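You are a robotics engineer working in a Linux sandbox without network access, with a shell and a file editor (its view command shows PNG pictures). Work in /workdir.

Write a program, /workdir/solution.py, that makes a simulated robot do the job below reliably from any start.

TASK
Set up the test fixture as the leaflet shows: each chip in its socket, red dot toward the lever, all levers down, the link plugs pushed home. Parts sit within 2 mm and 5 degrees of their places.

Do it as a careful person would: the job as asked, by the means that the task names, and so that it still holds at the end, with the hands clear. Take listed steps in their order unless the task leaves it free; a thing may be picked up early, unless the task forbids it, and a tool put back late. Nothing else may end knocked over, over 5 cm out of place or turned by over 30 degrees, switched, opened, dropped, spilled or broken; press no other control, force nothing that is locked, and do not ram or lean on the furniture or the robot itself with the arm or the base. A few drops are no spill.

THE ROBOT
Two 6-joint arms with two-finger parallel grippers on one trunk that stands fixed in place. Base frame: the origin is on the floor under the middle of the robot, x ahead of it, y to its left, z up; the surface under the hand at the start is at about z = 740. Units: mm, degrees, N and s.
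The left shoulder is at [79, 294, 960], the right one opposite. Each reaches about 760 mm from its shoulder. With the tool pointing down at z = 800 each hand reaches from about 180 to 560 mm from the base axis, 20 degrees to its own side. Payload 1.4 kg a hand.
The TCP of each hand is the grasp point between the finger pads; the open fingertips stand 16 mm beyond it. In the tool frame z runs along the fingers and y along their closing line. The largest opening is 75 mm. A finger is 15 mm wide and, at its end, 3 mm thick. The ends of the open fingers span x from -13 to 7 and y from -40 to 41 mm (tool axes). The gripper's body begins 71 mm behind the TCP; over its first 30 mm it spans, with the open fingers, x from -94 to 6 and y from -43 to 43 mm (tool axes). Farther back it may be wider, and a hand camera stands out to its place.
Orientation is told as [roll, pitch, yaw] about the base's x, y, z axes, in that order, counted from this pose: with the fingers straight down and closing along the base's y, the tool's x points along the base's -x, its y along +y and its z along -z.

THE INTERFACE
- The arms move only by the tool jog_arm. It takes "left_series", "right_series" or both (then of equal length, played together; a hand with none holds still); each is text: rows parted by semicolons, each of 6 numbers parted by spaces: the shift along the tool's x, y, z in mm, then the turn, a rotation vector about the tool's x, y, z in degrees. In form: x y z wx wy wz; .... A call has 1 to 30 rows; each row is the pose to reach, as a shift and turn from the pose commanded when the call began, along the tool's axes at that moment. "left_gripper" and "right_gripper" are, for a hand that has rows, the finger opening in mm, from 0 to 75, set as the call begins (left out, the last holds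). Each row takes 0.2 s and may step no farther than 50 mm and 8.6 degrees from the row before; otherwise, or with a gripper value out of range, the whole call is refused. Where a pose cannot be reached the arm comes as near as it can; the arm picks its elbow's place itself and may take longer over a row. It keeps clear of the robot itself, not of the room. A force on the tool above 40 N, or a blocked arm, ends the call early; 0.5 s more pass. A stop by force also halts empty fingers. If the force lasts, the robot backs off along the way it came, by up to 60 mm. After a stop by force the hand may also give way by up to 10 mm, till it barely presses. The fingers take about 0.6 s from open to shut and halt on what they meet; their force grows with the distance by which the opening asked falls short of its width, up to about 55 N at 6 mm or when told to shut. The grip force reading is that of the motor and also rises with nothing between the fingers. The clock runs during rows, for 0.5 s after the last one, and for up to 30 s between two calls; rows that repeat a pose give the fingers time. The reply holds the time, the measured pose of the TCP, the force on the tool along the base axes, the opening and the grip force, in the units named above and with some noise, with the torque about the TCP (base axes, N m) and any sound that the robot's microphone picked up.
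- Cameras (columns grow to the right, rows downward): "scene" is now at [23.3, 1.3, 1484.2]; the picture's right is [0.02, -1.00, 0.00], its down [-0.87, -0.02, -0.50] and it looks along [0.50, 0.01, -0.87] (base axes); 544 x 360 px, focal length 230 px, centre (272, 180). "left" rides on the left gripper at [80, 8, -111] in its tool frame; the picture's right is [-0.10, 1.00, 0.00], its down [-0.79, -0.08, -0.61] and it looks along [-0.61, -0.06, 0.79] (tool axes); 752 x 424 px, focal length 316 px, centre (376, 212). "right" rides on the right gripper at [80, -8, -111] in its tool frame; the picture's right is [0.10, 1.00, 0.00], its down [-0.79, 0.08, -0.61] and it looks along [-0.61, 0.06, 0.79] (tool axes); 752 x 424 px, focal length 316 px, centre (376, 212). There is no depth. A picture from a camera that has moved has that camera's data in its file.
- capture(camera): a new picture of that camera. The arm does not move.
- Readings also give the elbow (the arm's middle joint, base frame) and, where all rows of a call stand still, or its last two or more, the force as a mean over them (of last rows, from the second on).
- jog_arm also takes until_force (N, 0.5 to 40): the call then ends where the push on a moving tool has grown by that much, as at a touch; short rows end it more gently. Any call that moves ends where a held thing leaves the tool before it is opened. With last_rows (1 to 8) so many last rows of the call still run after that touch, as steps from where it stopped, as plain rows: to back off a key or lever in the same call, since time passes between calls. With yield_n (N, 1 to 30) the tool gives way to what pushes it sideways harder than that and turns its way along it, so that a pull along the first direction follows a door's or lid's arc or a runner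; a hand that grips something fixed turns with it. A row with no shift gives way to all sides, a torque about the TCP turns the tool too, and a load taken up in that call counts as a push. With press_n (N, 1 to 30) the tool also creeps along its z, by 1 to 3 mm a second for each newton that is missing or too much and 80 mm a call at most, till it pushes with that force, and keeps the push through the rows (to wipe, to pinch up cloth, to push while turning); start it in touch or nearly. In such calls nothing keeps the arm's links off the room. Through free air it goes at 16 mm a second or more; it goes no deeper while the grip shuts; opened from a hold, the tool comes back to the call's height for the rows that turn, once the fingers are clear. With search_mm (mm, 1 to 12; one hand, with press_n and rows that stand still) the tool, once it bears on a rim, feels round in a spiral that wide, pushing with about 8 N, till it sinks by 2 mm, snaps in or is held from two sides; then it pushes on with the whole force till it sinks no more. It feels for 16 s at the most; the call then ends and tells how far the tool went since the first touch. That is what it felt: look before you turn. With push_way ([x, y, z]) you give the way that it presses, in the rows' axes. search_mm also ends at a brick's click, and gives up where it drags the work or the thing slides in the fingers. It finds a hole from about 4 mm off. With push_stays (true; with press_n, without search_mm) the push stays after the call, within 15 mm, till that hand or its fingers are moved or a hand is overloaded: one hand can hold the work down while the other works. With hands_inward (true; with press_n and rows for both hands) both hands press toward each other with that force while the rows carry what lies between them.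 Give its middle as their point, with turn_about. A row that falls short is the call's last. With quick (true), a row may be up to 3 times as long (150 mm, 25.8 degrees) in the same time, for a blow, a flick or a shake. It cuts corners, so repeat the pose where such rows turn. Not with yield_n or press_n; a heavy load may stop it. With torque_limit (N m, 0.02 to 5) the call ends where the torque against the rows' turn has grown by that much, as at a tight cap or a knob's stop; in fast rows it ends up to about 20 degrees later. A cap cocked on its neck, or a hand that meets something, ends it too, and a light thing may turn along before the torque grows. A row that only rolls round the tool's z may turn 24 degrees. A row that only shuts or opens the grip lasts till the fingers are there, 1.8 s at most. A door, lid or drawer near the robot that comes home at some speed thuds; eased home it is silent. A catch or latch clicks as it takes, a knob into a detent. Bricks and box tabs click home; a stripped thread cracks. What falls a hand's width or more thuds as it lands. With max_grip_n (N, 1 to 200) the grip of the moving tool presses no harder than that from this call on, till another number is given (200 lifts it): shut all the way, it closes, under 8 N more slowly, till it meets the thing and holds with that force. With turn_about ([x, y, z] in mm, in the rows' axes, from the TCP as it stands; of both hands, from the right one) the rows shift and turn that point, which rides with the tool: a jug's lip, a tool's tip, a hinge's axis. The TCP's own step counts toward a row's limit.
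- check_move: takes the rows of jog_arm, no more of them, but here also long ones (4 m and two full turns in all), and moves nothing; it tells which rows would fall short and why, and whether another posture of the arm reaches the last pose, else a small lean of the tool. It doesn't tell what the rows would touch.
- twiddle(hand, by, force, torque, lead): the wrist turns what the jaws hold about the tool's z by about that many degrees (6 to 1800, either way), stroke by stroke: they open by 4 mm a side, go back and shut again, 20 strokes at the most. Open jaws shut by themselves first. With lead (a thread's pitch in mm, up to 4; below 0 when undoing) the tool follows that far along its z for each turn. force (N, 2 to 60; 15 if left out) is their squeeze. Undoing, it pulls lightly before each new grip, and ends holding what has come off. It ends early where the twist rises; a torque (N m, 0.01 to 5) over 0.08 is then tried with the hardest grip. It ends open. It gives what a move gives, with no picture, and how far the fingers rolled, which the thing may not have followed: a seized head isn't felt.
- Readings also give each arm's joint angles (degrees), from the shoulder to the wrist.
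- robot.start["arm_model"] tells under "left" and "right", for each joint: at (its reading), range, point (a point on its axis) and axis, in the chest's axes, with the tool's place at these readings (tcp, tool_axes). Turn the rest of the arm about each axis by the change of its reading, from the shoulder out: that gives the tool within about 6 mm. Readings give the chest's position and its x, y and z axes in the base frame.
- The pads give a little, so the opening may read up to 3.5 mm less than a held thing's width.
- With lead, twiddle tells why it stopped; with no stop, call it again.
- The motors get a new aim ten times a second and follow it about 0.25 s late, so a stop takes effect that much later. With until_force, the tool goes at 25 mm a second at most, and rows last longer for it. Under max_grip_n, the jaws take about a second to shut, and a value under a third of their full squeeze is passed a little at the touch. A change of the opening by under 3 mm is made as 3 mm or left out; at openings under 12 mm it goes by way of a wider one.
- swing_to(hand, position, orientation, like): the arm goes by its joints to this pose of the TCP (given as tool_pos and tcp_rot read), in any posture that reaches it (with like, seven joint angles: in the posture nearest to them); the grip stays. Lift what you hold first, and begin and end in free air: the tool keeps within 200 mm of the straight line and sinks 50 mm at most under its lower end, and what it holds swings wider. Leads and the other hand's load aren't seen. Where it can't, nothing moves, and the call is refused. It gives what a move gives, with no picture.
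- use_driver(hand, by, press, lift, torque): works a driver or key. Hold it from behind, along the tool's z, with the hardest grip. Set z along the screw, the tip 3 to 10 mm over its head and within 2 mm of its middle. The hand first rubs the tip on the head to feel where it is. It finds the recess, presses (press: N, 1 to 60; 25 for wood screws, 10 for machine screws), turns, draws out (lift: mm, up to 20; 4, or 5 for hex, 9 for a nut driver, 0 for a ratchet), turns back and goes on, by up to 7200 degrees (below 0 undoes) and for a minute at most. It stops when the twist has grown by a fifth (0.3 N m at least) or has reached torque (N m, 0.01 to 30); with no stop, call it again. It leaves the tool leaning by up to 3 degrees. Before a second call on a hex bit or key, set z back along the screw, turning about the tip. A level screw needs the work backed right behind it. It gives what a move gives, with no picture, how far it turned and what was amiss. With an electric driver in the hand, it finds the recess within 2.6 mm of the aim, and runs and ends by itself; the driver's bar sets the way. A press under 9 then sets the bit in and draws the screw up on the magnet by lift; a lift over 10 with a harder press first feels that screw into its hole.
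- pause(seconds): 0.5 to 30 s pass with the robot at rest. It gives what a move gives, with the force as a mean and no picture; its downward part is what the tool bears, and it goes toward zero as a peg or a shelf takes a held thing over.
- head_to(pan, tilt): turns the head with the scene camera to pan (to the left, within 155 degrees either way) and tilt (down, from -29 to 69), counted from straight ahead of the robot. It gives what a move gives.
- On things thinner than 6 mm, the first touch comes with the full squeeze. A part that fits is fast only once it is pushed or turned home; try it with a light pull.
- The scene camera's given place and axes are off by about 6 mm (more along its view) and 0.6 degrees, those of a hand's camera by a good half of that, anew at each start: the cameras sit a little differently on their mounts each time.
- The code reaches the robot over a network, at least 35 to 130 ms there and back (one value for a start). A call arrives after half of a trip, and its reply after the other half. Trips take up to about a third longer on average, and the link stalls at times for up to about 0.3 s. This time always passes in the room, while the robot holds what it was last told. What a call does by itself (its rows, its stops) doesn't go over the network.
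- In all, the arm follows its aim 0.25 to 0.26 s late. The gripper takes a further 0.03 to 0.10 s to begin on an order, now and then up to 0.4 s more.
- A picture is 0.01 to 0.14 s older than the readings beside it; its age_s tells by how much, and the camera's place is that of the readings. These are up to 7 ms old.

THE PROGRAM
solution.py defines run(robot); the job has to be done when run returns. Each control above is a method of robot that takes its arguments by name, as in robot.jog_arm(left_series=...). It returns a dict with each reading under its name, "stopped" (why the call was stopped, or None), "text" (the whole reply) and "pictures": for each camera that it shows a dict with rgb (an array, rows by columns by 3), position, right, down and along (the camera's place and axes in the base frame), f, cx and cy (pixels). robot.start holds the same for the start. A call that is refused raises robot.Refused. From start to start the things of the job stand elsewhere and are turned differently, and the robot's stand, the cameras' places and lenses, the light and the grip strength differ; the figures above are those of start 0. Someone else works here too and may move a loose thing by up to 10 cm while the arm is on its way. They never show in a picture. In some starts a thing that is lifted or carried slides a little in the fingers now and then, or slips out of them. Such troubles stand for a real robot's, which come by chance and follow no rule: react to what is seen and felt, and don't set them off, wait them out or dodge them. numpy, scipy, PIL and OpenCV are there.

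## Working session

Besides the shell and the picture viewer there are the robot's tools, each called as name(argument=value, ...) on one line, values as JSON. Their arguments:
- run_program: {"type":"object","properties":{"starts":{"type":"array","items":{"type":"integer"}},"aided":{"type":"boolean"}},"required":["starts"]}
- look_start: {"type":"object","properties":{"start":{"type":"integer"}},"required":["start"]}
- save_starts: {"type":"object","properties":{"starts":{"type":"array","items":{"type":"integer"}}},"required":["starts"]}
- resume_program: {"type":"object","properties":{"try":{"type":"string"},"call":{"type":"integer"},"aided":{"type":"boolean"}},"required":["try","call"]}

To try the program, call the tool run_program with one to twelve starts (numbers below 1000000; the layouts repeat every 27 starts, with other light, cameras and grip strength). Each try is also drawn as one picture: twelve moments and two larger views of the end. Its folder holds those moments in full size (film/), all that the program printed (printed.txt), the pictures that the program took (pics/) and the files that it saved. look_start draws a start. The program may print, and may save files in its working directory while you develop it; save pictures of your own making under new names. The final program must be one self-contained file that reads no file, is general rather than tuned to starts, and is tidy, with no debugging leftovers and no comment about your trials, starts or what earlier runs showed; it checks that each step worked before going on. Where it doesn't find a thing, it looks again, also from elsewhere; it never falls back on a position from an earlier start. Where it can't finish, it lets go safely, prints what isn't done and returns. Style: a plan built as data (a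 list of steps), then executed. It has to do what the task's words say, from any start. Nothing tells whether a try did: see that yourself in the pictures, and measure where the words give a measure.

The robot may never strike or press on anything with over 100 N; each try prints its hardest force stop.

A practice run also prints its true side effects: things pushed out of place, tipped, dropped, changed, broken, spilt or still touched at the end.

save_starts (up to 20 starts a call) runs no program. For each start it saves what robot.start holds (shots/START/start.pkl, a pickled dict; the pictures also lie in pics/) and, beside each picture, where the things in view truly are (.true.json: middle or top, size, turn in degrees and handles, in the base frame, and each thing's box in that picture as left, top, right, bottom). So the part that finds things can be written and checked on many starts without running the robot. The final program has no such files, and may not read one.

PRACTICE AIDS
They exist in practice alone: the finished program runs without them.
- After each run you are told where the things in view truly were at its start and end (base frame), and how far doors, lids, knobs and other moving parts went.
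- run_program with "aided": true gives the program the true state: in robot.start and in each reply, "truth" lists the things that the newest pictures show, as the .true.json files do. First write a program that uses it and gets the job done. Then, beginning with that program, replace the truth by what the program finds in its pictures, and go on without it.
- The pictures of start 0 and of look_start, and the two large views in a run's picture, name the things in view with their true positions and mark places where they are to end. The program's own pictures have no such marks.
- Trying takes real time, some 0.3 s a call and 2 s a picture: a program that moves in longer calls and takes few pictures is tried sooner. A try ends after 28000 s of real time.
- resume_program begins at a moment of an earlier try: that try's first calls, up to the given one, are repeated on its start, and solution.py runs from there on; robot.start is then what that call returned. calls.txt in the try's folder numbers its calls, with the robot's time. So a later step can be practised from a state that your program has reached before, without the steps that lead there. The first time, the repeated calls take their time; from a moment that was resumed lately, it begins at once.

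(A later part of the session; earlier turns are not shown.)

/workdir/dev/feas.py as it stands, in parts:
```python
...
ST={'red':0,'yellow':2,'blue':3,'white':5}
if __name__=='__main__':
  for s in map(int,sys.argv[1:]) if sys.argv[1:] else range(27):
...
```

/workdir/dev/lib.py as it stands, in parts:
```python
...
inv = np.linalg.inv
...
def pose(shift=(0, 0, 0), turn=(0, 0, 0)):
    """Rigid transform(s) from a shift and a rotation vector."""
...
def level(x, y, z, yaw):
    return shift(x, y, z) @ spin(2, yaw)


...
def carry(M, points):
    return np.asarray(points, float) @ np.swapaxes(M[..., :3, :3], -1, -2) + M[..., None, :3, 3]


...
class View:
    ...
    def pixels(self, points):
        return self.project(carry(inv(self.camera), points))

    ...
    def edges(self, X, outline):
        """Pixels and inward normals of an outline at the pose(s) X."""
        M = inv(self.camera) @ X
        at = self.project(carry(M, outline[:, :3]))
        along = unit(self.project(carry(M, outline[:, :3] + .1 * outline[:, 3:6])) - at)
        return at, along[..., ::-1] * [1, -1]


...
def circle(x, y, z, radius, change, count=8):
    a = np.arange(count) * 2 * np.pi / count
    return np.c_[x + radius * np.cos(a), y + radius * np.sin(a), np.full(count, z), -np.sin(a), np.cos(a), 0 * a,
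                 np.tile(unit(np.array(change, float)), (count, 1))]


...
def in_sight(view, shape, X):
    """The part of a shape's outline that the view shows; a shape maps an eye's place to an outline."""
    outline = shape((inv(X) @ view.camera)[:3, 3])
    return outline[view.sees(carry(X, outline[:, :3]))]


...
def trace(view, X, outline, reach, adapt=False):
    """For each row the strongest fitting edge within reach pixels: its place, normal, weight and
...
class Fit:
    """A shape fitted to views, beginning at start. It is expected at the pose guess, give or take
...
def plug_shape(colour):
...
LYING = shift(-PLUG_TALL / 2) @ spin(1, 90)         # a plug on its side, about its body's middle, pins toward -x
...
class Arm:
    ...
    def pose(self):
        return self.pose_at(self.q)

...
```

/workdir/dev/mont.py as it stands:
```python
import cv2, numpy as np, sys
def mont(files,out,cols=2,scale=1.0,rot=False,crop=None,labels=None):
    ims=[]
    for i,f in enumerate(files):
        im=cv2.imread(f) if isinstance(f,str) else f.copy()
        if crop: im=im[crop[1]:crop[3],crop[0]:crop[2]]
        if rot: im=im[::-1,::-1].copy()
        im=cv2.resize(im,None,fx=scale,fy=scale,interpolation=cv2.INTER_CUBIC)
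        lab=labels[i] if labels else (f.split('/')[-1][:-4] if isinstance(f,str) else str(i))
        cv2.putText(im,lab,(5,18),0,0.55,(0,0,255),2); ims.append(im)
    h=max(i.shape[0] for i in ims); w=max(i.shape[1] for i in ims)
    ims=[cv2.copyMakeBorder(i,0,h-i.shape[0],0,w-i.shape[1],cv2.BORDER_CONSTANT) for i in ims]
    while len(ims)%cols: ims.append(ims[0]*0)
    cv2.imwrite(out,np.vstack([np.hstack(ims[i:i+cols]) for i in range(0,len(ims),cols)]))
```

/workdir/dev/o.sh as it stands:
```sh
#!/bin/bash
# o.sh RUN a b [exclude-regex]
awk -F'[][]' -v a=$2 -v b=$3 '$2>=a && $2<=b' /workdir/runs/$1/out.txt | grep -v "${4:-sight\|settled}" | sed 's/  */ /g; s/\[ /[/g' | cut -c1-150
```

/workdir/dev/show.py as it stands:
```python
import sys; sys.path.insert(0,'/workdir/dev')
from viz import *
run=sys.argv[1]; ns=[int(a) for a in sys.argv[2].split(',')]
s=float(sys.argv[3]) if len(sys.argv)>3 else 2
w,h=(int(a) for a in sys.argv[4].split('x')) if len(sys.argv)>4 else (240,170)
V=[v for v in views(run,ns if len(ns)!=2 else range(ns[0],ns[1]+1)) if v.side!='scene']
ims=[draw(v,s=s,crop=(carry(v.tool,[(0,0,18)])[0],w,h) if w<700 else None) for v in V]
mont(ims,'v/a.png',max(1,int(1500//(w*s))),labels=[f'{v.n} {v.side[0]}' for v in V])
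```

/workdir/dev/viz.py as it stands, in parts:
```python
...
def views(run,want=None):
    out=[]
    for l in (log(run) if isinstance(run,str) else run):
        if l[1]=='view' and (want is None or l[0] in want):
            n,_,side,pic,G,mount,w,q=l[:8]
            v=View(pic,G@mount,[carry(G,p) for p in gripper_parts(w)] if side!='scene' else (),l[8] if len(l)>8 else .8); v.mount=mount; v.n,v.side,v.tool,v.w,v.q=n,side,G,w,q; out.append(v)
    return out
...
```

```bash
cd /workdir && dev/o.sh 025_start55 20 110 'settled' | head -90
```

```text
[21] sight right 0.88 485 [-2.75 1.17 -0.04 -0.22 0.37 -0.18] 0.72
[23] sight right 0.98 563 [-0.99 -1.48 1.99 0.06 0.47 -0.1 ] 0.62
[25] sight right 0.99 412 [0.8 0.16 -0.33 -0.22 0.1 -0.08] 0.61
[27] sight right 0.96 335 [-1.68 -0.59 -0.19 -0.28 -0.17 -0.07] 0.52
[27] plug yellow 0.9 65 [522.08 -325.75 745.09] 95.81
[27] plug blue 0.78 52 [556.93 -198.67 745.79] -64.99
[27] plug white 0.94 66 [382.13 -95.71 745.11] 68.47
[29] sight right 0.95 429 [-0.15 -2.4 0.32 -0.13 0.13 0.32] 0.6
[29] plug red 0.93 27 [620.11 40.81 745.39] -130.66
[29] plug yellow 0.89 64 [521.87 -325.68 744.58] 96.41
[29] plug blue 0.87 59 [556.89 -198.43 745.69] -64.64
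[29] plug white 0.51 36 [528. -236.38 745.8 ] -2.86
[29] STEP red plug home in jack A
[31] sight right 0.96 191 [-2.53 -4.73 1.45 0.13 0.19 0.28] 0.61
[31] plug red 0.84 56 [620.71 40.15 744.63] -128.52
[34] sight right 0.88 349 [1.12 -1.15 -2.46 0.4 0.09 0.08] 0.41
[34] plug red 0.72 52 [619.98 40.4 745.16] -130.89
[34] route red 23.35 left 374 [619.98 40.4 745.16] -130.89
[39] sight left 0.91 127 [-5.2 2.45 6.46 0.28 0.32 0.95] 0.49
[39] again 0.88 52 [-0.45 -1.41 -0.21 -0.04 0.01 0.72] [627.59 51.6 746.29] True
[41] sight left 0.95 140 [-0.16 0.36 -1.91 -0.02 -0.33 -0. ] 0.29
[41] again 0.83 48 [0.46 0.4 -0.16 -0.03 0.02 -0.22] [627.64 50.95 746.34] True
[44] gripped 0.0 80
[46] sight left 0.89 219 [1.15 -0.54 -1.85 -0.04 -0.4 0.02] 0.21
[46] TROUBLE the red plug is not in the hand
[48] sight left 0.97 225 [-0.58 0.1 0.33 -0.14 -0.37 0.28] 0.13
[52] sight left 1.0 347 [-1.68 -0.34 -0.78 -0.06 -0.14 -0.28] 0.13
[52] plug red 0.81 54 [613.9 27.34 745.58] -119.49
[52] plug yellow 0.35 26 [829.28 19.63 745.52] -97.36
[52] plug white 0.47 27 [709.54 93.83 746.72] -171.66
[52] plug red 0.34 26 [557.23 147.54 785.84] 0.77
[52] plug yellow 0.56 27 [905.03 -34.14 785.97] 156.6
[52] plug blue 0.36 27 [556.44 10.56 785.68] -2.23
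[52] plug white 0.44 32 [693.4 45.05 785.93] 100.04
[54] sight left 0.96 392 [-2.6 0.19 -2.42 -0.15 0.11 0.15] 0.24
[54] plug red 0.8 55 [613.86 26.92 744.95] -120.01
[57] sight left 0.85 138 [-0.71 -0.3 -4.55 0.23 0.16 -0.04] 0.33
[57] plug red 0.78 43 [613.31 27.3 746.37] -118.19
[57] route red 17.85 left 374 [613.31 27.3 746.37] -118.19
[59] sight left 0.96 130 [-0.41 -0.08 -0.45 -0.14 -0.05 0.11] 0.07
[59] again 0.84 32 [-0.75 -0.19 -0.08 -0.02 0.02 -1.55] [619.95 39.33 746.43] True
[61] sight left 0.94 130 [1.19 -2.46 -0.13 0.01 0.12 0.19] 0.03
[61] again 0.85 35 [-0.17 -0.05 -0.06 -0.02 0.02 -0.68] [620.13 39.42 746.44] True
[63] sight left 0.94 117 [0.03 -0.1 0.69 0.05 0.01 -0.03] -0.01
[63] again 0.82 37 [0. -0. -0.08 -0.02 0.01 -0.24] [620.17 39.39 746.43] True
[66] gripped 0.0 80
[68] sight left 0.91 209 [-0.52 -0.02 -0.27 0.16 -0.09 -0.01] -0.04
[68] TROUBLE the red plug is not in the hand
[70] sight left 0.96 221 [-0.04 -0.09 0.18 0.03 -0.01 0.05] -0.04
[74] sight left 0.98 347 [0.74 1.1 -0.83 0.05 0.14 -0.27] -0.08
[74] plug red 0.89 49 [611.18 14.47 745.74] -117.36
[74] plug yellow 0.34 12 [835.44 30.67 747. ] 144.26
[74] plug white 0.37 28 [850.5 -82.91 746.34] 66.89
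[74] plug red 0.4 27 [596.38 24.34 785.9 ] -122.61
[74] plug yellow 0.67 20 [792.08 36.65 785.67] 173.4
[74] plug blue 0.37 28 [563.3 20.15 785.42] -179.57
[74] plug white 0.43 29 [732.76 -233.12 784.66] -86.27
[76] sight left 0.95 316 [-1.95 1.06 -1.62 -0.19 0.05 -0.01] 0.14
[76] plug red 0.49 34 [613.93 12.72 746.35] -108.2
[79] sight left 0.9 110 [0.69 -1.28 -0.94 0.06 0.04 0.2 ] 0.22
[79] plug red 0.71 37 [610.59 14.59 746.18] -115.38
[79] TROUBLE the red plug is not where it was
[82] sight left 0.99 238 [0.64 -0.29 2.31 0.34 0.35 0.51] 0.03
[82] plug red 0.73 43 [610.93 14.62 746.21] -115.68
[82] plug yellow 0.43 28 [851.26 26.31 745.66] -92.61
[82] plug white 0.58 28 [710.58 94.8 746.45] -167.42
[82] plug red 0.3 23 [594.37 29.97 785.78] 89.48
[82] plug yellow 0.37 28 [791.45 36.7 786.06] 88.84
[82] plug blue 0.36 27 [554.47 20.14 785.43] -179.84
[82] plug white 0.82 27 [680.79 87.38 785.53] -169.39
[86] sight left 0.96 326 [0.46 0.38 -0.79 -0.09 0.12 -0.21] 0.18
[86] plug red 0.92 58 [611.22 13.92 745.08] -116.75
[90] sight left 0.96 235 [0.41 -0.71 -0.32 0.37 0.19 0.19] 0.24
[90] plug red 0.75 40 [611.2 14.48 745.62] -115.47
[90] route red 32.97 left 368 [611.22 13.92 745.08] -116.75
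[92] sight left 0.95 136 [-0.24 0.36 2.47 0.06 0.21 0.08] 0.27
[92] again 0.89 32 [-0.85 -1.01 -0.07 0. 0. 0.01] [616.56 26.74 746.43] True
[94] sight left 0.96 142 [0.56 0.54 -0.84 -0.18 0.06 -0.06] 0.12
[94] again 0.94 32 [-0.16 -0.01 -0.05 0. 0.01 -0.31] [616.68 26.85 746.45] True
[96] sight left 0.95 116 [0.3 -1.44 -0.14 0.1 0.13 0.08] 0.06
[96] again 0.86 31 [-0.16 -0.13 -0.04 0.01 0. 0.21] [616.6 27.08 746.46] True
[98] sight left 0.95 119 [-0.29 -1.71 -0.09 0.05 0.01 0.12] 0.02
[98] again 0.86 31 [-0.11 0.01 -0.07 -0.01 0. -0.25] [616.71 27.15 746.43] True
[104] gripped 0.0 80
[106] sight left 0.89 211 [-0.8 0.46 -0.59 0.06 -0.16 -0.12] -0.01
[106] TROUBLE the red plug is not in the hand
[108] sight left 0.96 221 [0.12 -0.61 0.88 -0.01 -0.31 0.27] 0.04
[108] STEP blue plug home in jack D
```

```bash
cd /workdir && python3 dev/show.py 025_start55 41,43,46,65 1 752x424 && ls runs/025_start55 runs/025_start55/film | head -40
```

```text
runs/025_start55:
calls.txt
film
film.png
log.pkl
out.txt
pics
printed.txt
profile.txt
solution.py

runs/025_start55/film:
00_0s.png
01_22s.png
02_45s.png
03_73s.png
04_97s.png
05_119s.png
06_144s.png
07_173s.png
08_214s.png
09_256s.png
10_306s.png
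11_347s.png
```

View /workdir/v/a.png

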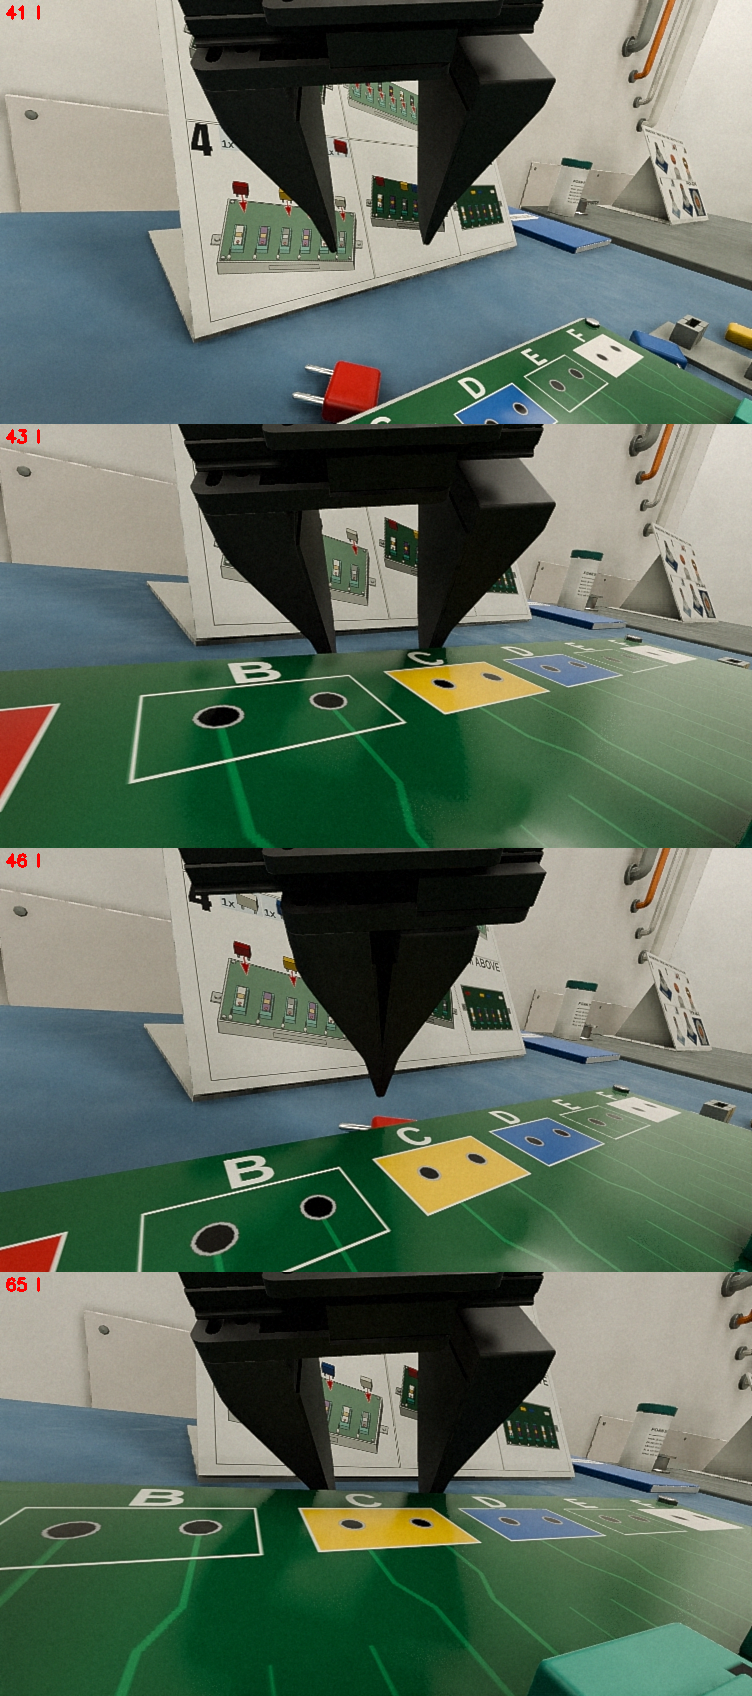

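```bash
cd /workdir && dev/o.sh 025_start69 28 140 'settled\|plug [a-z]* 0\.[0-5]' | head -70; echo; dev/o.sh 025_start80 28 140 'settled\|plug [a-z]* 0\.[0-4]' | head -90
```

```text
[28] sight right 0.98 312 [-1.28 -0.98 -0.67 0.12 -0.28 0.1 ] 0.84
[28] plug red 0.77 41 [394.25 -339.02 746.04] -154.45
[30] sight right 0.97 314 [0.15 -1.99 0.38 -0.06 0.03 0.23] 0.77
[30] plug red 0.8 49 [394.39 -338.97 745.36] -153.94
[32] sight right 0.96 265 [0.89 -1.7 -0.06 0.19 0.09 0.28] 0.74
[32] plug yellow 1.0 62 [675.03 -328.74 746.24] 158.43
[32] plug blue 0.88 58 [736.74 -431.78 746.08] -101.33
[34] sight right 0.97 328 [-0.38 1.5 -0.74 -0.14 -0.09 -0.13] 0.68
[34] plug red 0.79 42 [394.22 -338.98 745.95] -154.27
[36] sight right 0.96 252 [0.39 -0.81 -0.27 0.06 0.02 0.19] 0.68
[36] plug yellow 0.97 60 [675.73 -328.68 745.65] 158.71
[36] plug blue 0.91 60 [737.04 -432.2 745.83] -101.95
[38] sight right 0.99 312 [0.18 0.66 -0.75 0.01 0.1 -0.05] 0.63
[38] plug red 0.93 67 [394.86 -339.28 745.26] -153.16
[40] sight right 0.0 0 [0. 0. 0. 0. 0. 0.] 0.78
[40] plug red 0.9 52 [394.09 -338.66 745.07] -153.82
[42] sight right 0.91 499 [0.43 -1.24 0.01 0.2 0. 0.15] 0.78
[42] plug yellow 0.93 56 [675.45 -328.86 745.77] 158.17
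[42] plug white 0.8 49 [622.88 -290.86 745.99] 73.8
[42] STEP blue plug home in jack D
[45] sight right 0.0 0 [0. 0. -0. -0. 0. 0.] 0.82
[45] plug blue 0.72 50 [733.33 -432.59 744.99] -100.84
[48] sight right 0.0 0 [0. 0. -0. 0. -0. -0.] 0.82
[48] plug blue 0.83 57 [735.26 -429.35 743.83] -101.71
[48] route blue 29.47 right 535 [735.26 -429.35 743.83] -101.71
[51] sight right 0.0 0 [0. -0. -0. -0. 0. -0.] 0.82
[51] again 0.58 38 [3.36 -1.59 -1.17 -0.07 -0.03 1.39] [735.35 -419.53 745.33] False
[51] again 0.58 38 [3.35 -1.59 -1.16 -0.07 -0.03 1.39] [735.35 -419.52 745.33] False
[51] again 0.8 52 [4.26 0.65 -2.68 -1.02 0.65 1.04] [737.44 -420.88 743.97] False
[53] sight right 0.0 0 [0. 0. 0. 0. 0. 0.] 0.82
[53] again 0.61 39 [-0.91 -1.82 -1.72 -0.06 0. 0.41] [735.73 -419.63 744.78] False
[53] again 0.62 40 [-0.96 -1.86 -1.69 -0.06 -0. 0.42] [735.7 -419.58 744.81] False
[53] again 0.86 55 [-0.26 0.19 -2.79 -0.63 0.61 0.31] [737.61 -420.65 743.85] False
[57] gripped 0.0 16
[59] sight right 0.0 0 [0. -0. 0. 0. 0. 0.] 0.82
[59] TROUBLE the blue plug is not in the hand
[61] sight right 0.0 0 [0. 0. 0. -0. 0. -0.] 0.82
[64] sight right 0.0 0 [0. 0. -0. 0. -0. -0.] 0.82
[64] plug yellow 0.99 66 [671.28 -326.87 745.39] 157.2
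[64] plug blue 0.87 59 [787.09 -414.2 745.39] -52.19
[64] plug white 1.0 70 [619.08 -288.41 744.74] 72.93
[67] sight right 0.0 0 [-0. -0. 0. -0. -0. 0.] 0.82
[67] plug blue 0.89 63 [787.01 -417.26 743.97] -51.09
[70] sight right 0.0 0 [0. 0. 0. -0. 0. 0.] 0.82
[70] route blue inf None None [787.01 -417.26 743.97] -51.09
[70] TROUBLE no hand reaches the blue plug
[73] sight right 0.0 0 [0. 0. -0. 0. 0. 0.] 0.82
[73] plug blue 0.9 61 [789.17 -414.52 745.43] -51.87
[73] plug white 1.0 64 [621.77 -289.03 745.06] 73.3
[76] sight right 0.0 0 [0. -0. -0. -0. -0. 0.] 0.82
[76] plug blue 0.9 64 [785.86 -416.3 744.77] -50.73
[79] sight right 0.0 0 [0. 0. -0. 0. -0. 0.] 0.82
[79] route blue inf None None [785.86 -416.3 744.77] -50.73
[79] TROUBLE no hand reaches the blue plug
[82] sight right 0.0 0 [0. 0. 0. -0. 0. -0.] 0.82
[82] plug blue 0.84 58 [789.25 -414.09 745.22] -50.66
[82] plug white 0.98 65 [621.81 -288.61 744.78] 73.35
[85] sight right 0.0 0 [0. 0. -0. -0. -0. -0.] 0.82
[85] plug blue 0.89 63 [785.59 -416.45 744.58] -50.77
[88] sight right 0.0 0 [-0. 0. -0. -0. -0. -0.] 0.82
[88] route blue inf None None [785.59 -416.45 744.58] -50.77
[88] TROUBLE no hand reaches the blue plug
[89] STEP yellow plug home in jack C
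[91] sight right 0.0 0 [0. 0. 0. -0. 0. 0.] 0.82
[91] plug blue 0.88 61 [789.32 -414.05 745. ] -51.95
[91] plug white 1.0 64 [621.86 -288.83 745.05] 73.12
[94] sight right 0.0 0 [0. 0. -0. -0. -0. -0.] 0.82
[94] plug yellow 0.9 61 [674.42 -330.95 744.08] 156.82
[97] sight right 1.0 36 [0.68 -0.49 0.56 0.1 -0. -0.08] 0.82
[97] plug yellow 0.91 69 [674.44 -327.16 744.96] 157.07

[29] sight right 0.93 348 [0.01 -1.56 0.06 -0.1 -0.02 0.27] 1.12
[29] plug red 0.89 39 [395.35 -377.73 746.05] 83.0
[29] plug blue 0.89 40 [631.07 -209.75 746.72] -51.78
[29] plug white 0.63 45 [412.35 -321.71 747.1 ] -93.04
[31] sight right 0.95 369 [0.3 -1.23 -0.14 -0.09 0.04 0.16] 1.15
[31] plug yellow 1.0 56 [646.7 -41.68 745.49] -128.28
[31] plug blue 0.88 59 [631.29 -208.96 746.15] -48.21
[31] plug white 0.54 22 [482.11 -291.87 746.44] -1.93
[33] sight right 0.93 354 [-0.61 1.22 -0.7 -0.03 -0.16 -0.11] 1.08
[33] plug red 0.83 35 [395.25 -377.49 745.99] 82.49
[33] plug blue 0.94 47 [631.19 -209.41 746.25] -51.56
[33] plug white 0.62 44 [412.37 -321.52 746.72] -93.36
[35] sight right 0.95 367 [0.24 -0.68 0.35 -0.06 0.1 0.08] 1.13
[35] plug yellow 0.98 55 [646.63 -41.87 745.62] -128.43
[35] plug blue 0.93 62 [631.27 -209. 746.25] -48.17
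[37] sight right 0.95 339 [0.16 -0.96 -0.72 -0.09 0.12 0.12] 1.05
[37] plug red 0.82 61 [396.31 -377.96 744.93] 80.93
[37] plug white 0.83 62 [306.97 -50.35 745.21] -171.09
[37] STEP yellow plug home in jack C
[39] sight right 0.86 69 [-1.75 0.6 1.42 0.08 -0.26 -0.14] 1.24
[39] plug yellow 0.79 26 [641.27 -112.87 746.25] -131.37
[42] sight right 0.98 96 [-0.44 -0.76 0.14 -0.22 -0.31 0.15] 1.24
[42] TROUBLE the yellow plug is not where it was
[45] sight right 0.95 334 [-0.19 0.38 0.96 -0.06 -0.17 0.02] 0.96
[45] plug white 0.95 37 [305.2 -51.66 746.11] -171.24
[47] sight right 0.91 197 [-3. 0.29 -1.62 0.25 -0.04 -0.29] 1.09
[47] plug yellow 0.79 60 [642.68 -112.53 744.68] -129.86
[51] sight right 0.89 39 [1.05 -0.84 0.48 -0.01 0.12 -0.09] 1.03
[51] plug yellow 0.78 59 [642.97 -114.95 743.84] -128.75
[54] sight right 0.98 409 [0.59 -0.28 -0.46 0.01 -0.14 0.08] 1.03
[54] plug yellow 0.86 62 [642.25 -112.02 744.96] -129.88
[54] route yellow 8.97 right 390 [642.25 -112.02 744.96] -129.88
[56] sight right 0.83 292 [-1.03 1.55 0.22 -0.26 0.01 -0.04] 1.02
[56] again 1.0 52 [1.26 0.33 -0.55 0.01 -0.05 0.47] [649.94 -103.16 745.94] True
[58] sight right 0.8 289 [-0.09 0.47 0.12 0.02 -0.08 -0.08] 1.11
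[58] again 0.92 48 [-0.25 -0.17 -0.53 0.02 -0.01 0.5 ] [649.88 -102.79 745.97] True
[61] gripped 29.1 16
[63] sight right 0.74 276 [1.18 0.18 0.37 -0.14 0.07 0.15] 1.09
[63] hold 0.92 22 [-0.59 0. 0.01 0.01 0.07 0.03] 29.1 pad [-4.46 0. 13.9 ] 49.03
[63] stage 7.35 [363.36 232.56 746.5 ] -105.0
[66] sight right 0.0 0 [0. 0. 0. -0. -0. 0.] 1.05
[66] hold 1.0 24 [-0.02 0. 0.01 -0. 0.07 0.02] 29.1 pad [-4.45 0. 13.92] 48.96
[66] taken 0
[71] sight right 0.0 0 [0. 0. 0. 0. 0. -0.] 1.05
[71] again 0.81 42 [-1.76 -0.28 0.86 -0.01 -0.01 -0.17] [363.59 234.32 747.36] False
[71] STEP blue plug home in jack D
[75] sight right 0.0 0 [0. 0. -0. 0. 0. 0.] 1.05
[75] plug blue 0.76 54 [631.36 -210.81 745.2 ] -46.69
[78] sight right 0.97 92 [0.63 0.75 0.13 -0.06 0.03 0.02] 1.05
[78] plug blue 0.86 65 [631.99 -208.87 745.6 ] -46.33
[78] route blue 9.99 right 229 [631.99 -208.87 745.6 ] -46.33
[82] sight right 0.89 25 [1.3 1.79 -0.46 -0.11 -0. -0.04] 0.88
[82] again 0.57 38 [-0.45 -2.28 -0.37 0.01 0. 0.41] [620.99 -200.77 746.13] False
[82] again 0.57 38 [-0.42 -2.31 -0.4 0.01 0.01 0.34] [621. -200.81 746.1 ] False
[82] again 0.67 42 [1.51 -2.36 -1.31 0.42 2.22 0.32] [622.3 -202.24 745.69] False
[82] TROUBLE the blue plug is not where it was
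[87] sight right 0.91 142 [0.43 0.16 -0.43 0.02 -0.09 0.12] 0.88
[87] plug blue 0.91 63 [631.91 -208.93 745.88] -47.2
[87] plug white 0.66 21 [507.83 -195.32 746.42] -87.97
[90] sight right 0.0 0 [0. 0. 0. 0. 0. 0.] 0.88
[90] plug blue 0.75 53 [631.38 -210.81 745.36] -46.8
[93] sight right 0.98 92 [0.69 0.27 -0.04 0.02 0.07 0.07] 0.88
[93] plug blue 0.87 66 [632.01 -208.99 745.66] -46.8
[93] route blue 10.0 right 229 [632.01 -208.99 745.66] -46.8
[97] sight right 0.93 27 [0.96 1.79 -0.7 -0.08 -0.04 0.03] 0.76
[97] again 0.64 44 [-0.94 -2.14 -0.56 0. 0. 0.61] [620.81 -200.39 745.94] False
[97] again 0.62 43 [-0.92 -2.14 -0.58 0. 0. 0.62] [620.82 -200.4 745.92] False
[97] again 0.68 43 [1.3 -2.15 -1.72 0.25 1.96 0.52] [622.35 -202.02 745.22] False
[97] TROUBLE the blue plug is not where it was
[102] sight right 0.91 138 [0.97 1.04 0.2 -0.17 -0.01 0.13] 0.76
[102] plug blue 0.94 65 [632.01 -209.05 745.78] -47.29
[102] plug white 0.64 23 [833. -15.71 746.26] -70.56
[102] plug white 0.57 27 [496.18 -283.44 785.59] 179.5
[105] sight right 0.0 0 [0. 0. 0. 0. 0. 0.] 0.81
[105] plug blue 0.83 59 [631.46 -211.22 745.08] -46.99
[108] sight right 0.99 93 [0.59 0.18 -0.25 0. 0.06 0.03] 0.81
[108] plug blue 0.76 58 [631.93 -208.96 745.7 ] -46.79
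[108] route blue 9.99 right 229 [631.93 -208.96 745.7 ] -46.79
[112] sight right 0.92 35 [1.99 1.76 -0.77 -0.12 0.04 -0.03] 0.72
[112] again 0.67 44 [0.63 -2.18 -0.35 -0. 0.01 0.41] [621.8 -201.51 746.15] False
[112] again 0.68 45 [0.65 -2.18 -0.36 0. 0.01 0.4 ] [621.81 -201.52 746.14] False
[112] again 0.72 43 [2.13 -2.22 -1.01 0.23 1.99 0.59] [622.77 -202.66 745.94] False
[112] TROUBLE the blue plug is not where it was
[117] sight right 0.91 138 [0.79 0.15 -0.07 -0.02 -0.02 0.12] 0.72
[117] plug blue 0.9 62 [632.01 -208.98 745.86] -47.14
[117] plug white 0.65 20 [507.78 -195.35 746.41] -87.86
[120] sight right 0.0 0 [0. -0. 0. -0. -0. 0.] 0.8
[120] plug blue 0.75 53 [631.09 -210.98 745.13] -46.83
[123] sight right 0.99 92 [0.29 0.38 -0.24 -0.03 0.03 0.04] 0.8
[123] plug blue 0.89 68 [632.05 -209. 745.58] -46.69
```

```bash
cd /workdir && cat dev/viz.py && cat src/30_vision.py | sed -n 1,194p
```

```text
import sys, pickle, glob; sys.path.insert(0,'/workdir/dev'); sys.path.insert(0,'/workdir')
from lib import *
from mont import mont
def log(run):
    d=sorted(glob.glob(f'/workdir/runs/{run}') or glob.glob(f'/workdir/runs/{run}*'))[-1]; return pickle.load(open(d+'/log.pkl','rb'))
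def views(run,want=None):
    out=[]
    for l in (log(run) if isinstance(run,str) else run):
        if l[1]=='view' and (want is None or l[0] in want):
            n,_,side,pic,G,mount,w,q=l[:8]
            v=View(pic,G@mount,[carry(G,p) for p in gripper_parts(w)] if side!='scene' else (),l[8] if len(l)>8 else .8); v.mount=mount; v.n,v.side,v.tool,v.w,v.q=n,side,G,w,q; out.append(v)
    return out
def draw(v,items=(),s=2,cover=False,crop=None,rot=True):
    im=v.rgb[...,::-1].astype(np.uint8)
    if cover: im=im.copy(); im[v.open==0,2]=140
    im=cv2.resize(im,None,fx=s,fy=s,interpolation=cv2.INTER_CUBIC)
    for k,(shape,X) in enumerate(items):
        for u in v.pixels(carry(X,in_sight(v,shape,X)[:,:3])):
            cv2.circle(im,tuple(np.rint(((u+.5)*s-.5)*16).astype(int).clip(-1e6,1e6).astype(int).tolist()),16,[(0,0,255),(0,255,0),(255,0,255),(0,255,255)][k%4],-1,cv2.LINE_AA,4)
    if crop is not None:
        c=v.pixels(np.array([crop[0]]))[0]*s; im=cv2.getRectSubPix(im,(int(crop[1]*s),int(crop[2]*s)),tuple(c.tolist()))
    return im[::-1,::-1].copy() if rot else im
def top(v,X,hx,hy,k=6):
    g=np.stack(np.meshgrid(np.arange(-hx,hx,1/k),np.arange(hy,-hy,-1/k)),-1); P=carry(X,np.c_[g.reshape(-1,2),np.zeros(g.size//2)])
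    return cv2.remap(v.rgb[...,::-1].astype(np.uint8),v.pixels(P).reshape(g.shape).astype(np.float32),None,cv2.INTER_CUBIC)
# ---------------------------------------------------------------- fitting outlines to pictures
# An outline is an array of rows: a point, the edge's direction (the inside lies to its left), and
# the change of colour from the outside to the inside.

class View:
    """A picture and its camera's pose. cover lists convex bodies that hide part of it; glow tells
    by how many pixels bright areas spread into dark ones at full contrast."""

    def __init__(self, picture, camera, cover=(), glow=.8):
        self.rgb = picture['rgb'].astype(np.float32)
        self.soft = cv2.GaussianBlur(self.rgb, (0, 0), .6)
        self.f, self.centre = picture['f'], np.array([picture['cx'] - .5, picture['cy'] - .5])
        self.camera, self.glow = camera, glow
        self.open = np.zeros(self.rgb.shape[:2], np.uint8)
        self.open[4:-4, 4:-4] = 1
        for corners in cover:
            self.hide(corners)

    def hide(self, corners):
        hull = cv2.convexHull(np.clip(np.rint(self.pixels(corners)), -9999, 9999).astype(np.int32))
        cv2.fillConvexPoly(self.open, hull, 0)
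        cv2.polylines(self.open, [hull], True, 0, 5)

    def project(self, Q):
        return Q[..., :2] / np.maximum(Q[..., 2:], 1.) * self.f + self.centre

    def pixels(self, points):
        return self.project(carry(inv(self.camera), points))

    def on_level(self, pixels, z):
        """Where the rays of these pixels come down to height z."""
        pixels = np.asarray(pixels, float)
        rays = np.concatenate([(pixels - self.centre) / self.f, np.ones(pixels.shape[:-1] + (1,))], -1)
        rays = rays @ self.camera[:3, :3].T
        return self.camera[:3, 3] + rays * (z - self.camera[2, 3]) / np.minimum(rays[..., 2:], -1e-3)

    def sees(self, points):
        return nearest(self.open, self.pixels(points)) > 0

    def colour(self, points):
        """Median colour of those points that are in sight, or None."""
        seen = self.sees(points)
        return np.median(nearest(self.soft, self.pixels(points)[seen]), 0) if seen.any() else None

    def edges(self, X, outline):
        """Pixels and inward normals of an outline at the pose(s) X."""
        M = inv(self.camera) @ X
        at = self.project(carry(M, outline[:, :3]))
        along = unit(self.project(carry(M, outline[:, :3] + .1 * outline[:, 3:6])) - at)
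        return at, along[..., ::-1] * [1, -1]


def nearest(image, pixels):
    at = np.clip(np.rint(pixels), 0, [image.shape[1] - 1, image.shape[0] - 1]).astype(int)
    return image[at[..., 1], at[..., 0]]


def blobs(mask, least):
    """Pixel lists of a mask's connected parts, the largest first."""
    count, labels, stats, _ = cv2.connectedComponentsWithStats(mask.astype(np.uint8))
    found = []
    for k in 1 + np.argsort(-stats[1:, 4]):
        x, y, w, h, area = stats[k]
        if area >= least:
            found.append(np.argwhere(labels[y:y + h, x:x + w] == k)[:, ::-1] + [x, y])
    return found


def sample(image, pixels):
    grid = pixels.astype(np.float32).reshape(len(pixels), -1, 2)
    return cv2.remap(image, grid, None, cv2.INTER_LINEAR, borderMode=cv2.BORDER_REPLICATE).reshape(
        pixels.shape[:-1] + image.shape[2:])


def edge(a, b, change, step=3., trim=1.):
    a, b = np.array(a, float), np.array(b, float)
    length = norm(b - a)
    count = max(1, round((length - 2 * trim) / step))
    at = trim + (np.arange(count) + .5) * (length - 2 * trim) / count
    return np.c_[a + at[:, None] * unit(b - a), np.tile(np.r_[unit(b - a), unit(np.array(change, float))], (count, 1))]


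def rectangle(x, y, z, half_x, half_y, change, step=3., trim=1., sides=(0, 1, 2, 3)):
    c = [(x + i * half_x, y + j * half_y, z) for i, j in ((-1, -1), (1, -1), (1, 1), (-1, 1), (-1, -1))]
    return np.vstack([edge(c[k], c[k + 1], change, step, trim) for k in sides])


def circle(x, y, z, radius, change, count=8):
    a = np.arange(count) * 2 * np.pi / count
    return np.c_[x + radius * np.cos(a), y + radius * np.sin(a), np.full(count, z), -np.sin(a), np.cos(a), 0 * a,
                 np.tile(unit(np.array(change, float)), (count, 1))]


def box(low, high):
    return np.array([(x, y, z) for x in (low[0], high[0]) for y in (low[1], high[1]) for z in (low[2], high[2])], float)


def behind(eye, points, boxes):
    """Which points are hidden from the eye by any of the boxes (each a low and a high corner)."""
    way = points - eye
    way = np.where(abs(way) < 1e-9, 1e-9, way)
    crossings = (np.array(boxes, float)[:, :, None] - eye) / way
    enter, leave = crossings.min(1).max(2), crossings.max(1).min(2)
    return ((enter < leave) & (enter < 1 - .6 / norm(way, axis=1)) & (leave > 0)).any(0)


def in_sight(view, shape, X):
    """The part of a shape's outline that the view shows; a shape maps an eye's place to an outline."""
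    outline = shape((inv(X) @ view.camera)[:3, 3])
    return outline[view.sees(carry(X, outline[:, :3]))]


def grid(*ranges):
    """All combinations of (reach, step) ranges about zero."""
    axes = [np.arange(-round(reach / step), round(reach / step) + 1) * step for reach, step in ranges]
    return np.stack(np.meshgrid(*axes, indexing='ij'), -1).reshape(-1, len(axes))


def match(view, outline, poses, blur, limit=30.):
    """How well the picture's edges agree with an outline at each of many poses."""
    image = cv2.GaussianBlur(view.rgb, (0, 0), blur)
    slopes = np.dstack([cv2.Sobel(image, -1, 1, 0), cv2.Sobel(image, -1, 0, 1)]) * (blur / 3.2) * view.open[..., None]
    scores = []
    for some in np.array_split(poses, 1 + len(poses) * len(outline) // 200000):
        at, inward = view.edges(some, outline)
        slope = np.einsum('pnkc,nc->pnk', nearest(slopes, at).reshape(at.shape[:2] + (2, 3)), outline[:, 6:9])
        scores.append(np.clip((slope * inward).sum(-1), -limit, limit).mean(1))
    return np.concatenate(scores)


def trace(view, X, outline, reach, adapt=False):
    """For each row the strongest fitting edge within reach pixels: its place, normal, weight and
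    contrast. With adapt, the change of colour is taken from the picture itself."""
    at, inward = view.edges(X, outline)
    steps = np.arange(-reach - 1, reach + 1.01, .5)
    strip = (at[:, None, None] + steps[:, None, None] * inward[:, None, None]
             + np.array([-1, 0, 1.])[:, None] * (inward[:, ::-1] * [1, -1])[:, None, None])
    profile, change = sample(view.soft, strip).mean(2), outline[:, 6:9]
    if adapt:
        change = unit(profile[:, -3:].mean(1) - profile[:, :3].mean(1) + 20 * change)
    slope = np.einsum('nsc,nc->ns', profile[:, 2:] - profile[:, :-2], change)
    middle, steps = slope[:, 1:-1], steps[2:-2]
    peaks = (middle >= slope[:, :-2]) & (middle > slope[:, 2:]) & (middle > 4)
    merit = np.where(peaks, middle * np.exp(-.5 * (steps / (.7 * reach)) ** 2), 0)
    best, rows = merit.argmax(1), np.arange(len(outline))
    a, b, c = slope[rows, best], slope[rows, best + 1], slope[rows, best + 2]
    found = merit[rows, best] > 0
    outside, inside = (profile[rows, np.clip(best + 2 + k, 0, len(steps) + 3)] for k in (-3, 3))
    shares = np.maximum((inside - outside) * change, 1e-3)
    contrast = (shares * (inside - outside) / (inside + outside + 1)).sum(1) / shares.sum(1)
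    off = found * (steps[best] + .25 * (a - c) / np.minimum(a - 2 * b + c, -1e-6) + view.glow * contrast)
    return at + off[:, None] * inward, inward, found * np.minimum(b / 20, 1), contrast


class Fit:
    """A shape fitted to views, beginning at start. It is expected at the pose guess, give or take
    doubt (three shifts, three turns) along the axes of the frame about. Gives the pose, the share
    and the number of outline rows that agree, and what the pictures tell in that frame. The edges
    of a small thing count for less, and may stand against any background."""

    def __init__(self, views, shape, guess, doubt, about=None, start=None, reaches=(8, 6, 4, 3, 2), small=True):
        about = guess if about is None else about
        local = inv(about) @ guess
        change = np.eye(4) if start is None else inv(about) @ start @ inv(local)
        prior = 1 / np.array(doubt, float) ** 2
        self.pose, self.share, self.count, self.information = guess, 0., 0, np.zeros((6, 6))
        for reach in reaches:
            X = about @ change @ local
            outlines = [(view, in_sight(view, shape, X)) for view in views]
            traces = [(view, rows[:, :3], *trace(view, X, rows, reach, small and reach < 3)) for view, rows in outlines if len(rows) >= 8]
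            if not traces:
                return
            for _ in range(4):
                miss, J, weight, contrast = map(np.concatenate, zip(*(self.misses(about, change @ local, *each) for each in traces)))
                W = weight / (1 + (miss / (.4 * reach)) ** 2) ** 2 / (2. if small else .7) ** 2
                information = J.T @ (J * W[:, None])
                step = -np.linalg.solve(information + np.diag(prior), J.T @ (W * miss) + prior * parts(change))
                change = pose(step[:3], step[3:]) @ change
        agree = (weight > .3) & (abs(miss) < 1)
        self.pose, self.share, self.count, self.information = about @ change @ local, agree.mean(), agree.sum(), information
        self.glow = views[0].glow + (W * miss * contrast).sum() / ((W * contrast ** 2).sum() + 30)

    def convinces(self, share, count):
        """Whether that share and number of rows agree, or a greater share of somewhat fewer."""
        return self.share > share and self.count > count or self.share > (1 + share) / 2 and self.count > .65 * count

    @staticmethod
    def misses(about, X, view, points, target, inward, weight, contrast):
        seen, P = inv(view.camera) @ about, carry(X, points)
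        Q = carry(seen, P)
        pull = np.c_[inward, -(inward * Q[:, :2]).sum(1) / Q[:, 2]] * view.f / Q[:, 2:] @ seen[:3, :3]
        return ((view.project(Q) - target) * inward).sum(1), np.c_[pull, np.radians(np.cross(P, pull))], weight, contrast
```

```bash
cd /workdir && sed -n 60,108p src/35_shapes.py
```

```text
CHIP_LOOKS = {'white': ((1, .5, .5), (0, -.3, -1), (0, -1, -1)),      # colour change at the rim, the lid and the dot
              'purple': ((1, -.3, .3), (.5, 1, -.2), (1, 0, -.7)),
              'grey': ((1, .1, .1), (1, 1, 1), (1, -.5, -.5))}


def chip_shape(colour):
    rim, lid, dot = CHIP_LOOKS[colour]
    a, b = CHIP_LENGTH / 2, CHIP_WIDTH / 2
    top = np.vstack([rectangle(0, 0, 0, a, b, rim, 2.5, 1, (0, 2)), rectangle(0, 0, .35, 6.3, 5.8, lid, 2),
                     circle(DOT_X, 0, 0, 2.9, dot, 12)])

    def shape(eye):
        far, near = -2.8 * (eye[0] > a), -2.8 * (eye[0] < -a)
        return np.vstack([top, edge((a, -b, far), (a, b, far), rim, 1.5), edge((-a, b, near), (-a, 2, near), rim, 1.5),
                          edge((-a, -2, near), (-a, -b, near), rim, 1.5)])
    return shape


# Plug frame: the middle of the face with the pins, which point along -z and stand apart in y.
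PLUG_THICK, PLUG_WIDE, PLUG_TALL, PIN_LENGTH, PIN_Y, ROUNDING = 13., 30., 26., 16., 9.5, 2.5
PLUG_LOOKS = {'red': (1, -.6, -.6), 'yellow': (1, .4, -1), 'blue': (-1, -.6, 1), 'white': (1, .6, .3)}


def plug_shape(colour):
    middle = np.array([0, 0, PLUG_TALL / 2])
    core = np.array([PLUG_THICK, PLUG_WIDE, PLUG_TALL]) / 2 - ROUNDING

    def rim(a, b, radius, side, eye, change, step):
        """The edge in sight of a rod from a to b, on one side of it."""
        outward = side * unit(np.cross(b - a, eye - (a + b) / 2))
        return outward, edge(*(np.array([a, b])[::side] + radius * outward), change, step, .3)

    def shape(eye):
        body, pins = [], []
        for axis in range(3):
            along = np.eye(3)[axis] * core
            for corner in box(-core, core)[box(-core, core)[:, axis] > 0] - along:
                for side in (1, -1):
                    outward, rows = rim(middle + corner - along, middle + corner + along, ROUNDING, side, eye, PLUG_LOOKS[colour], 2)
                    if (outward * corner > -1e-6).all():
                        body.append(rows)
        for y in (-PIN_Y, PIN_Y):
            pins += [rim(np.array([0, y, -1.]), np.array([0, y, -13.]), 1.8, side, eye, (1, .5, .3), 2)[1] for side in (1, -1)]
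        body, pins = np.vstack(body), np.vstack(pins)
        return np.vstack([body[~behind(eye, body[:, :3], [((-2.5, y - 2.5, -PIN_LENGTH), (2.5, y + 2.5, 0)) for y in (-PIN_Y, PIN_Y)])],
                          pins[~behind(eye, pins[:, :3], [(middle - core - ROUNDING, middle + core + ROUNDING)])]])
    return shape
```

```bash
cd /workdir && cat > dev/pf.py <<'EOF'
"""pf.py RUN colour n:x,y,heading ... : fit a lying plug and draw agreeing (green) / other (red) rows"""
import sys; sys.path.insert(0,'/workdir/dev')
from viz import *
def drawfit(v,shape,X,s=5,w=150,h=110):
    rows=in_sight(v,shape,X); at,inw=v.edges(X,rows); tgt,_,wt,_=trace(v,X,rows,2,True)
    miss=((at-tgt)*inw).sum(1); ok=(wt>.3)&(abs(miss)<1)
    im=cv2.resize(v.rgb[...,::-1].astype(np.uint8),None,fx=s,fy=s,interpolation=cv2.INTER_CUBIC)
    for u,o,wv in zip(at,ok,wt):
        cv2.circle(im,tuple(np.rint((u+.5)*s-.5).astype(int).tolist()),2,(0,255,0) if o else (0,0,255) if wv>.3 else (255,0,255),-1)
    c=v.pixels(carry(X,[(0,0,6)]))[0]*s
    return cv2.getRectSubPix(im,(w*s,h*s),tuple(c.tolist()))[::-1,::-1].copy()
if __name__=='__main__':
    run,colour=sys.argv[1:3]; ims=[];labs=[]
    for a in sys.argv[3:]:
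        n,r=a.split(':'); x,y,hd=map(float,r.split(',')); v=views(run,[int(n)])[0]
        X=level(x,y,746.5,hd); guess=X@LYING; shape=plug_shape(colour)
        fit=Fit([v],shape,guess,(6,6,4,6,6,4),X)
        print(n,fit.share,fit.count,(fit.pose@inv(LYING))[:3,3],v.glow)
        ims.append(drawfit(v,shape,fit.pose,4,180,130)); labs.append(n)
    mont(ims,'v/a.png',2,labels=labs)
EOF
python3 dev/pf.py 025_start80 blue 82:632,-209,-46.5 112:632,-209,-46.5; cp v/a.png v/b.png; python3 dev/pf.py 025_start69 blue 51:735.3,-431.4,-101 53:735.3,-431.4,-101 56:735.3,-431.4,-101 59:735.3,-431.4,-101
```

```text
82 0.6619718309859155 47 [ 632.17 -212.27  744.37] 0.8770245536288584
112 0.704225352112676 50 [ 632.27 -212.51  744.98] 0.7210206788668778
51 0.8615384615384616 56 [ 735.74 -434.06  743.41] 0.8185264848611267
53 0.859375 55 [ 735.06 -433.34  743.8 ] 0.8185264848611267
56 0.7377049180327869 45 [ 736.94 -433.79  745.35] 0.8185264848611267
59 0.05263157894736842 4 [ 735.79 -431.71  747.03] 0.8185264848611267
```

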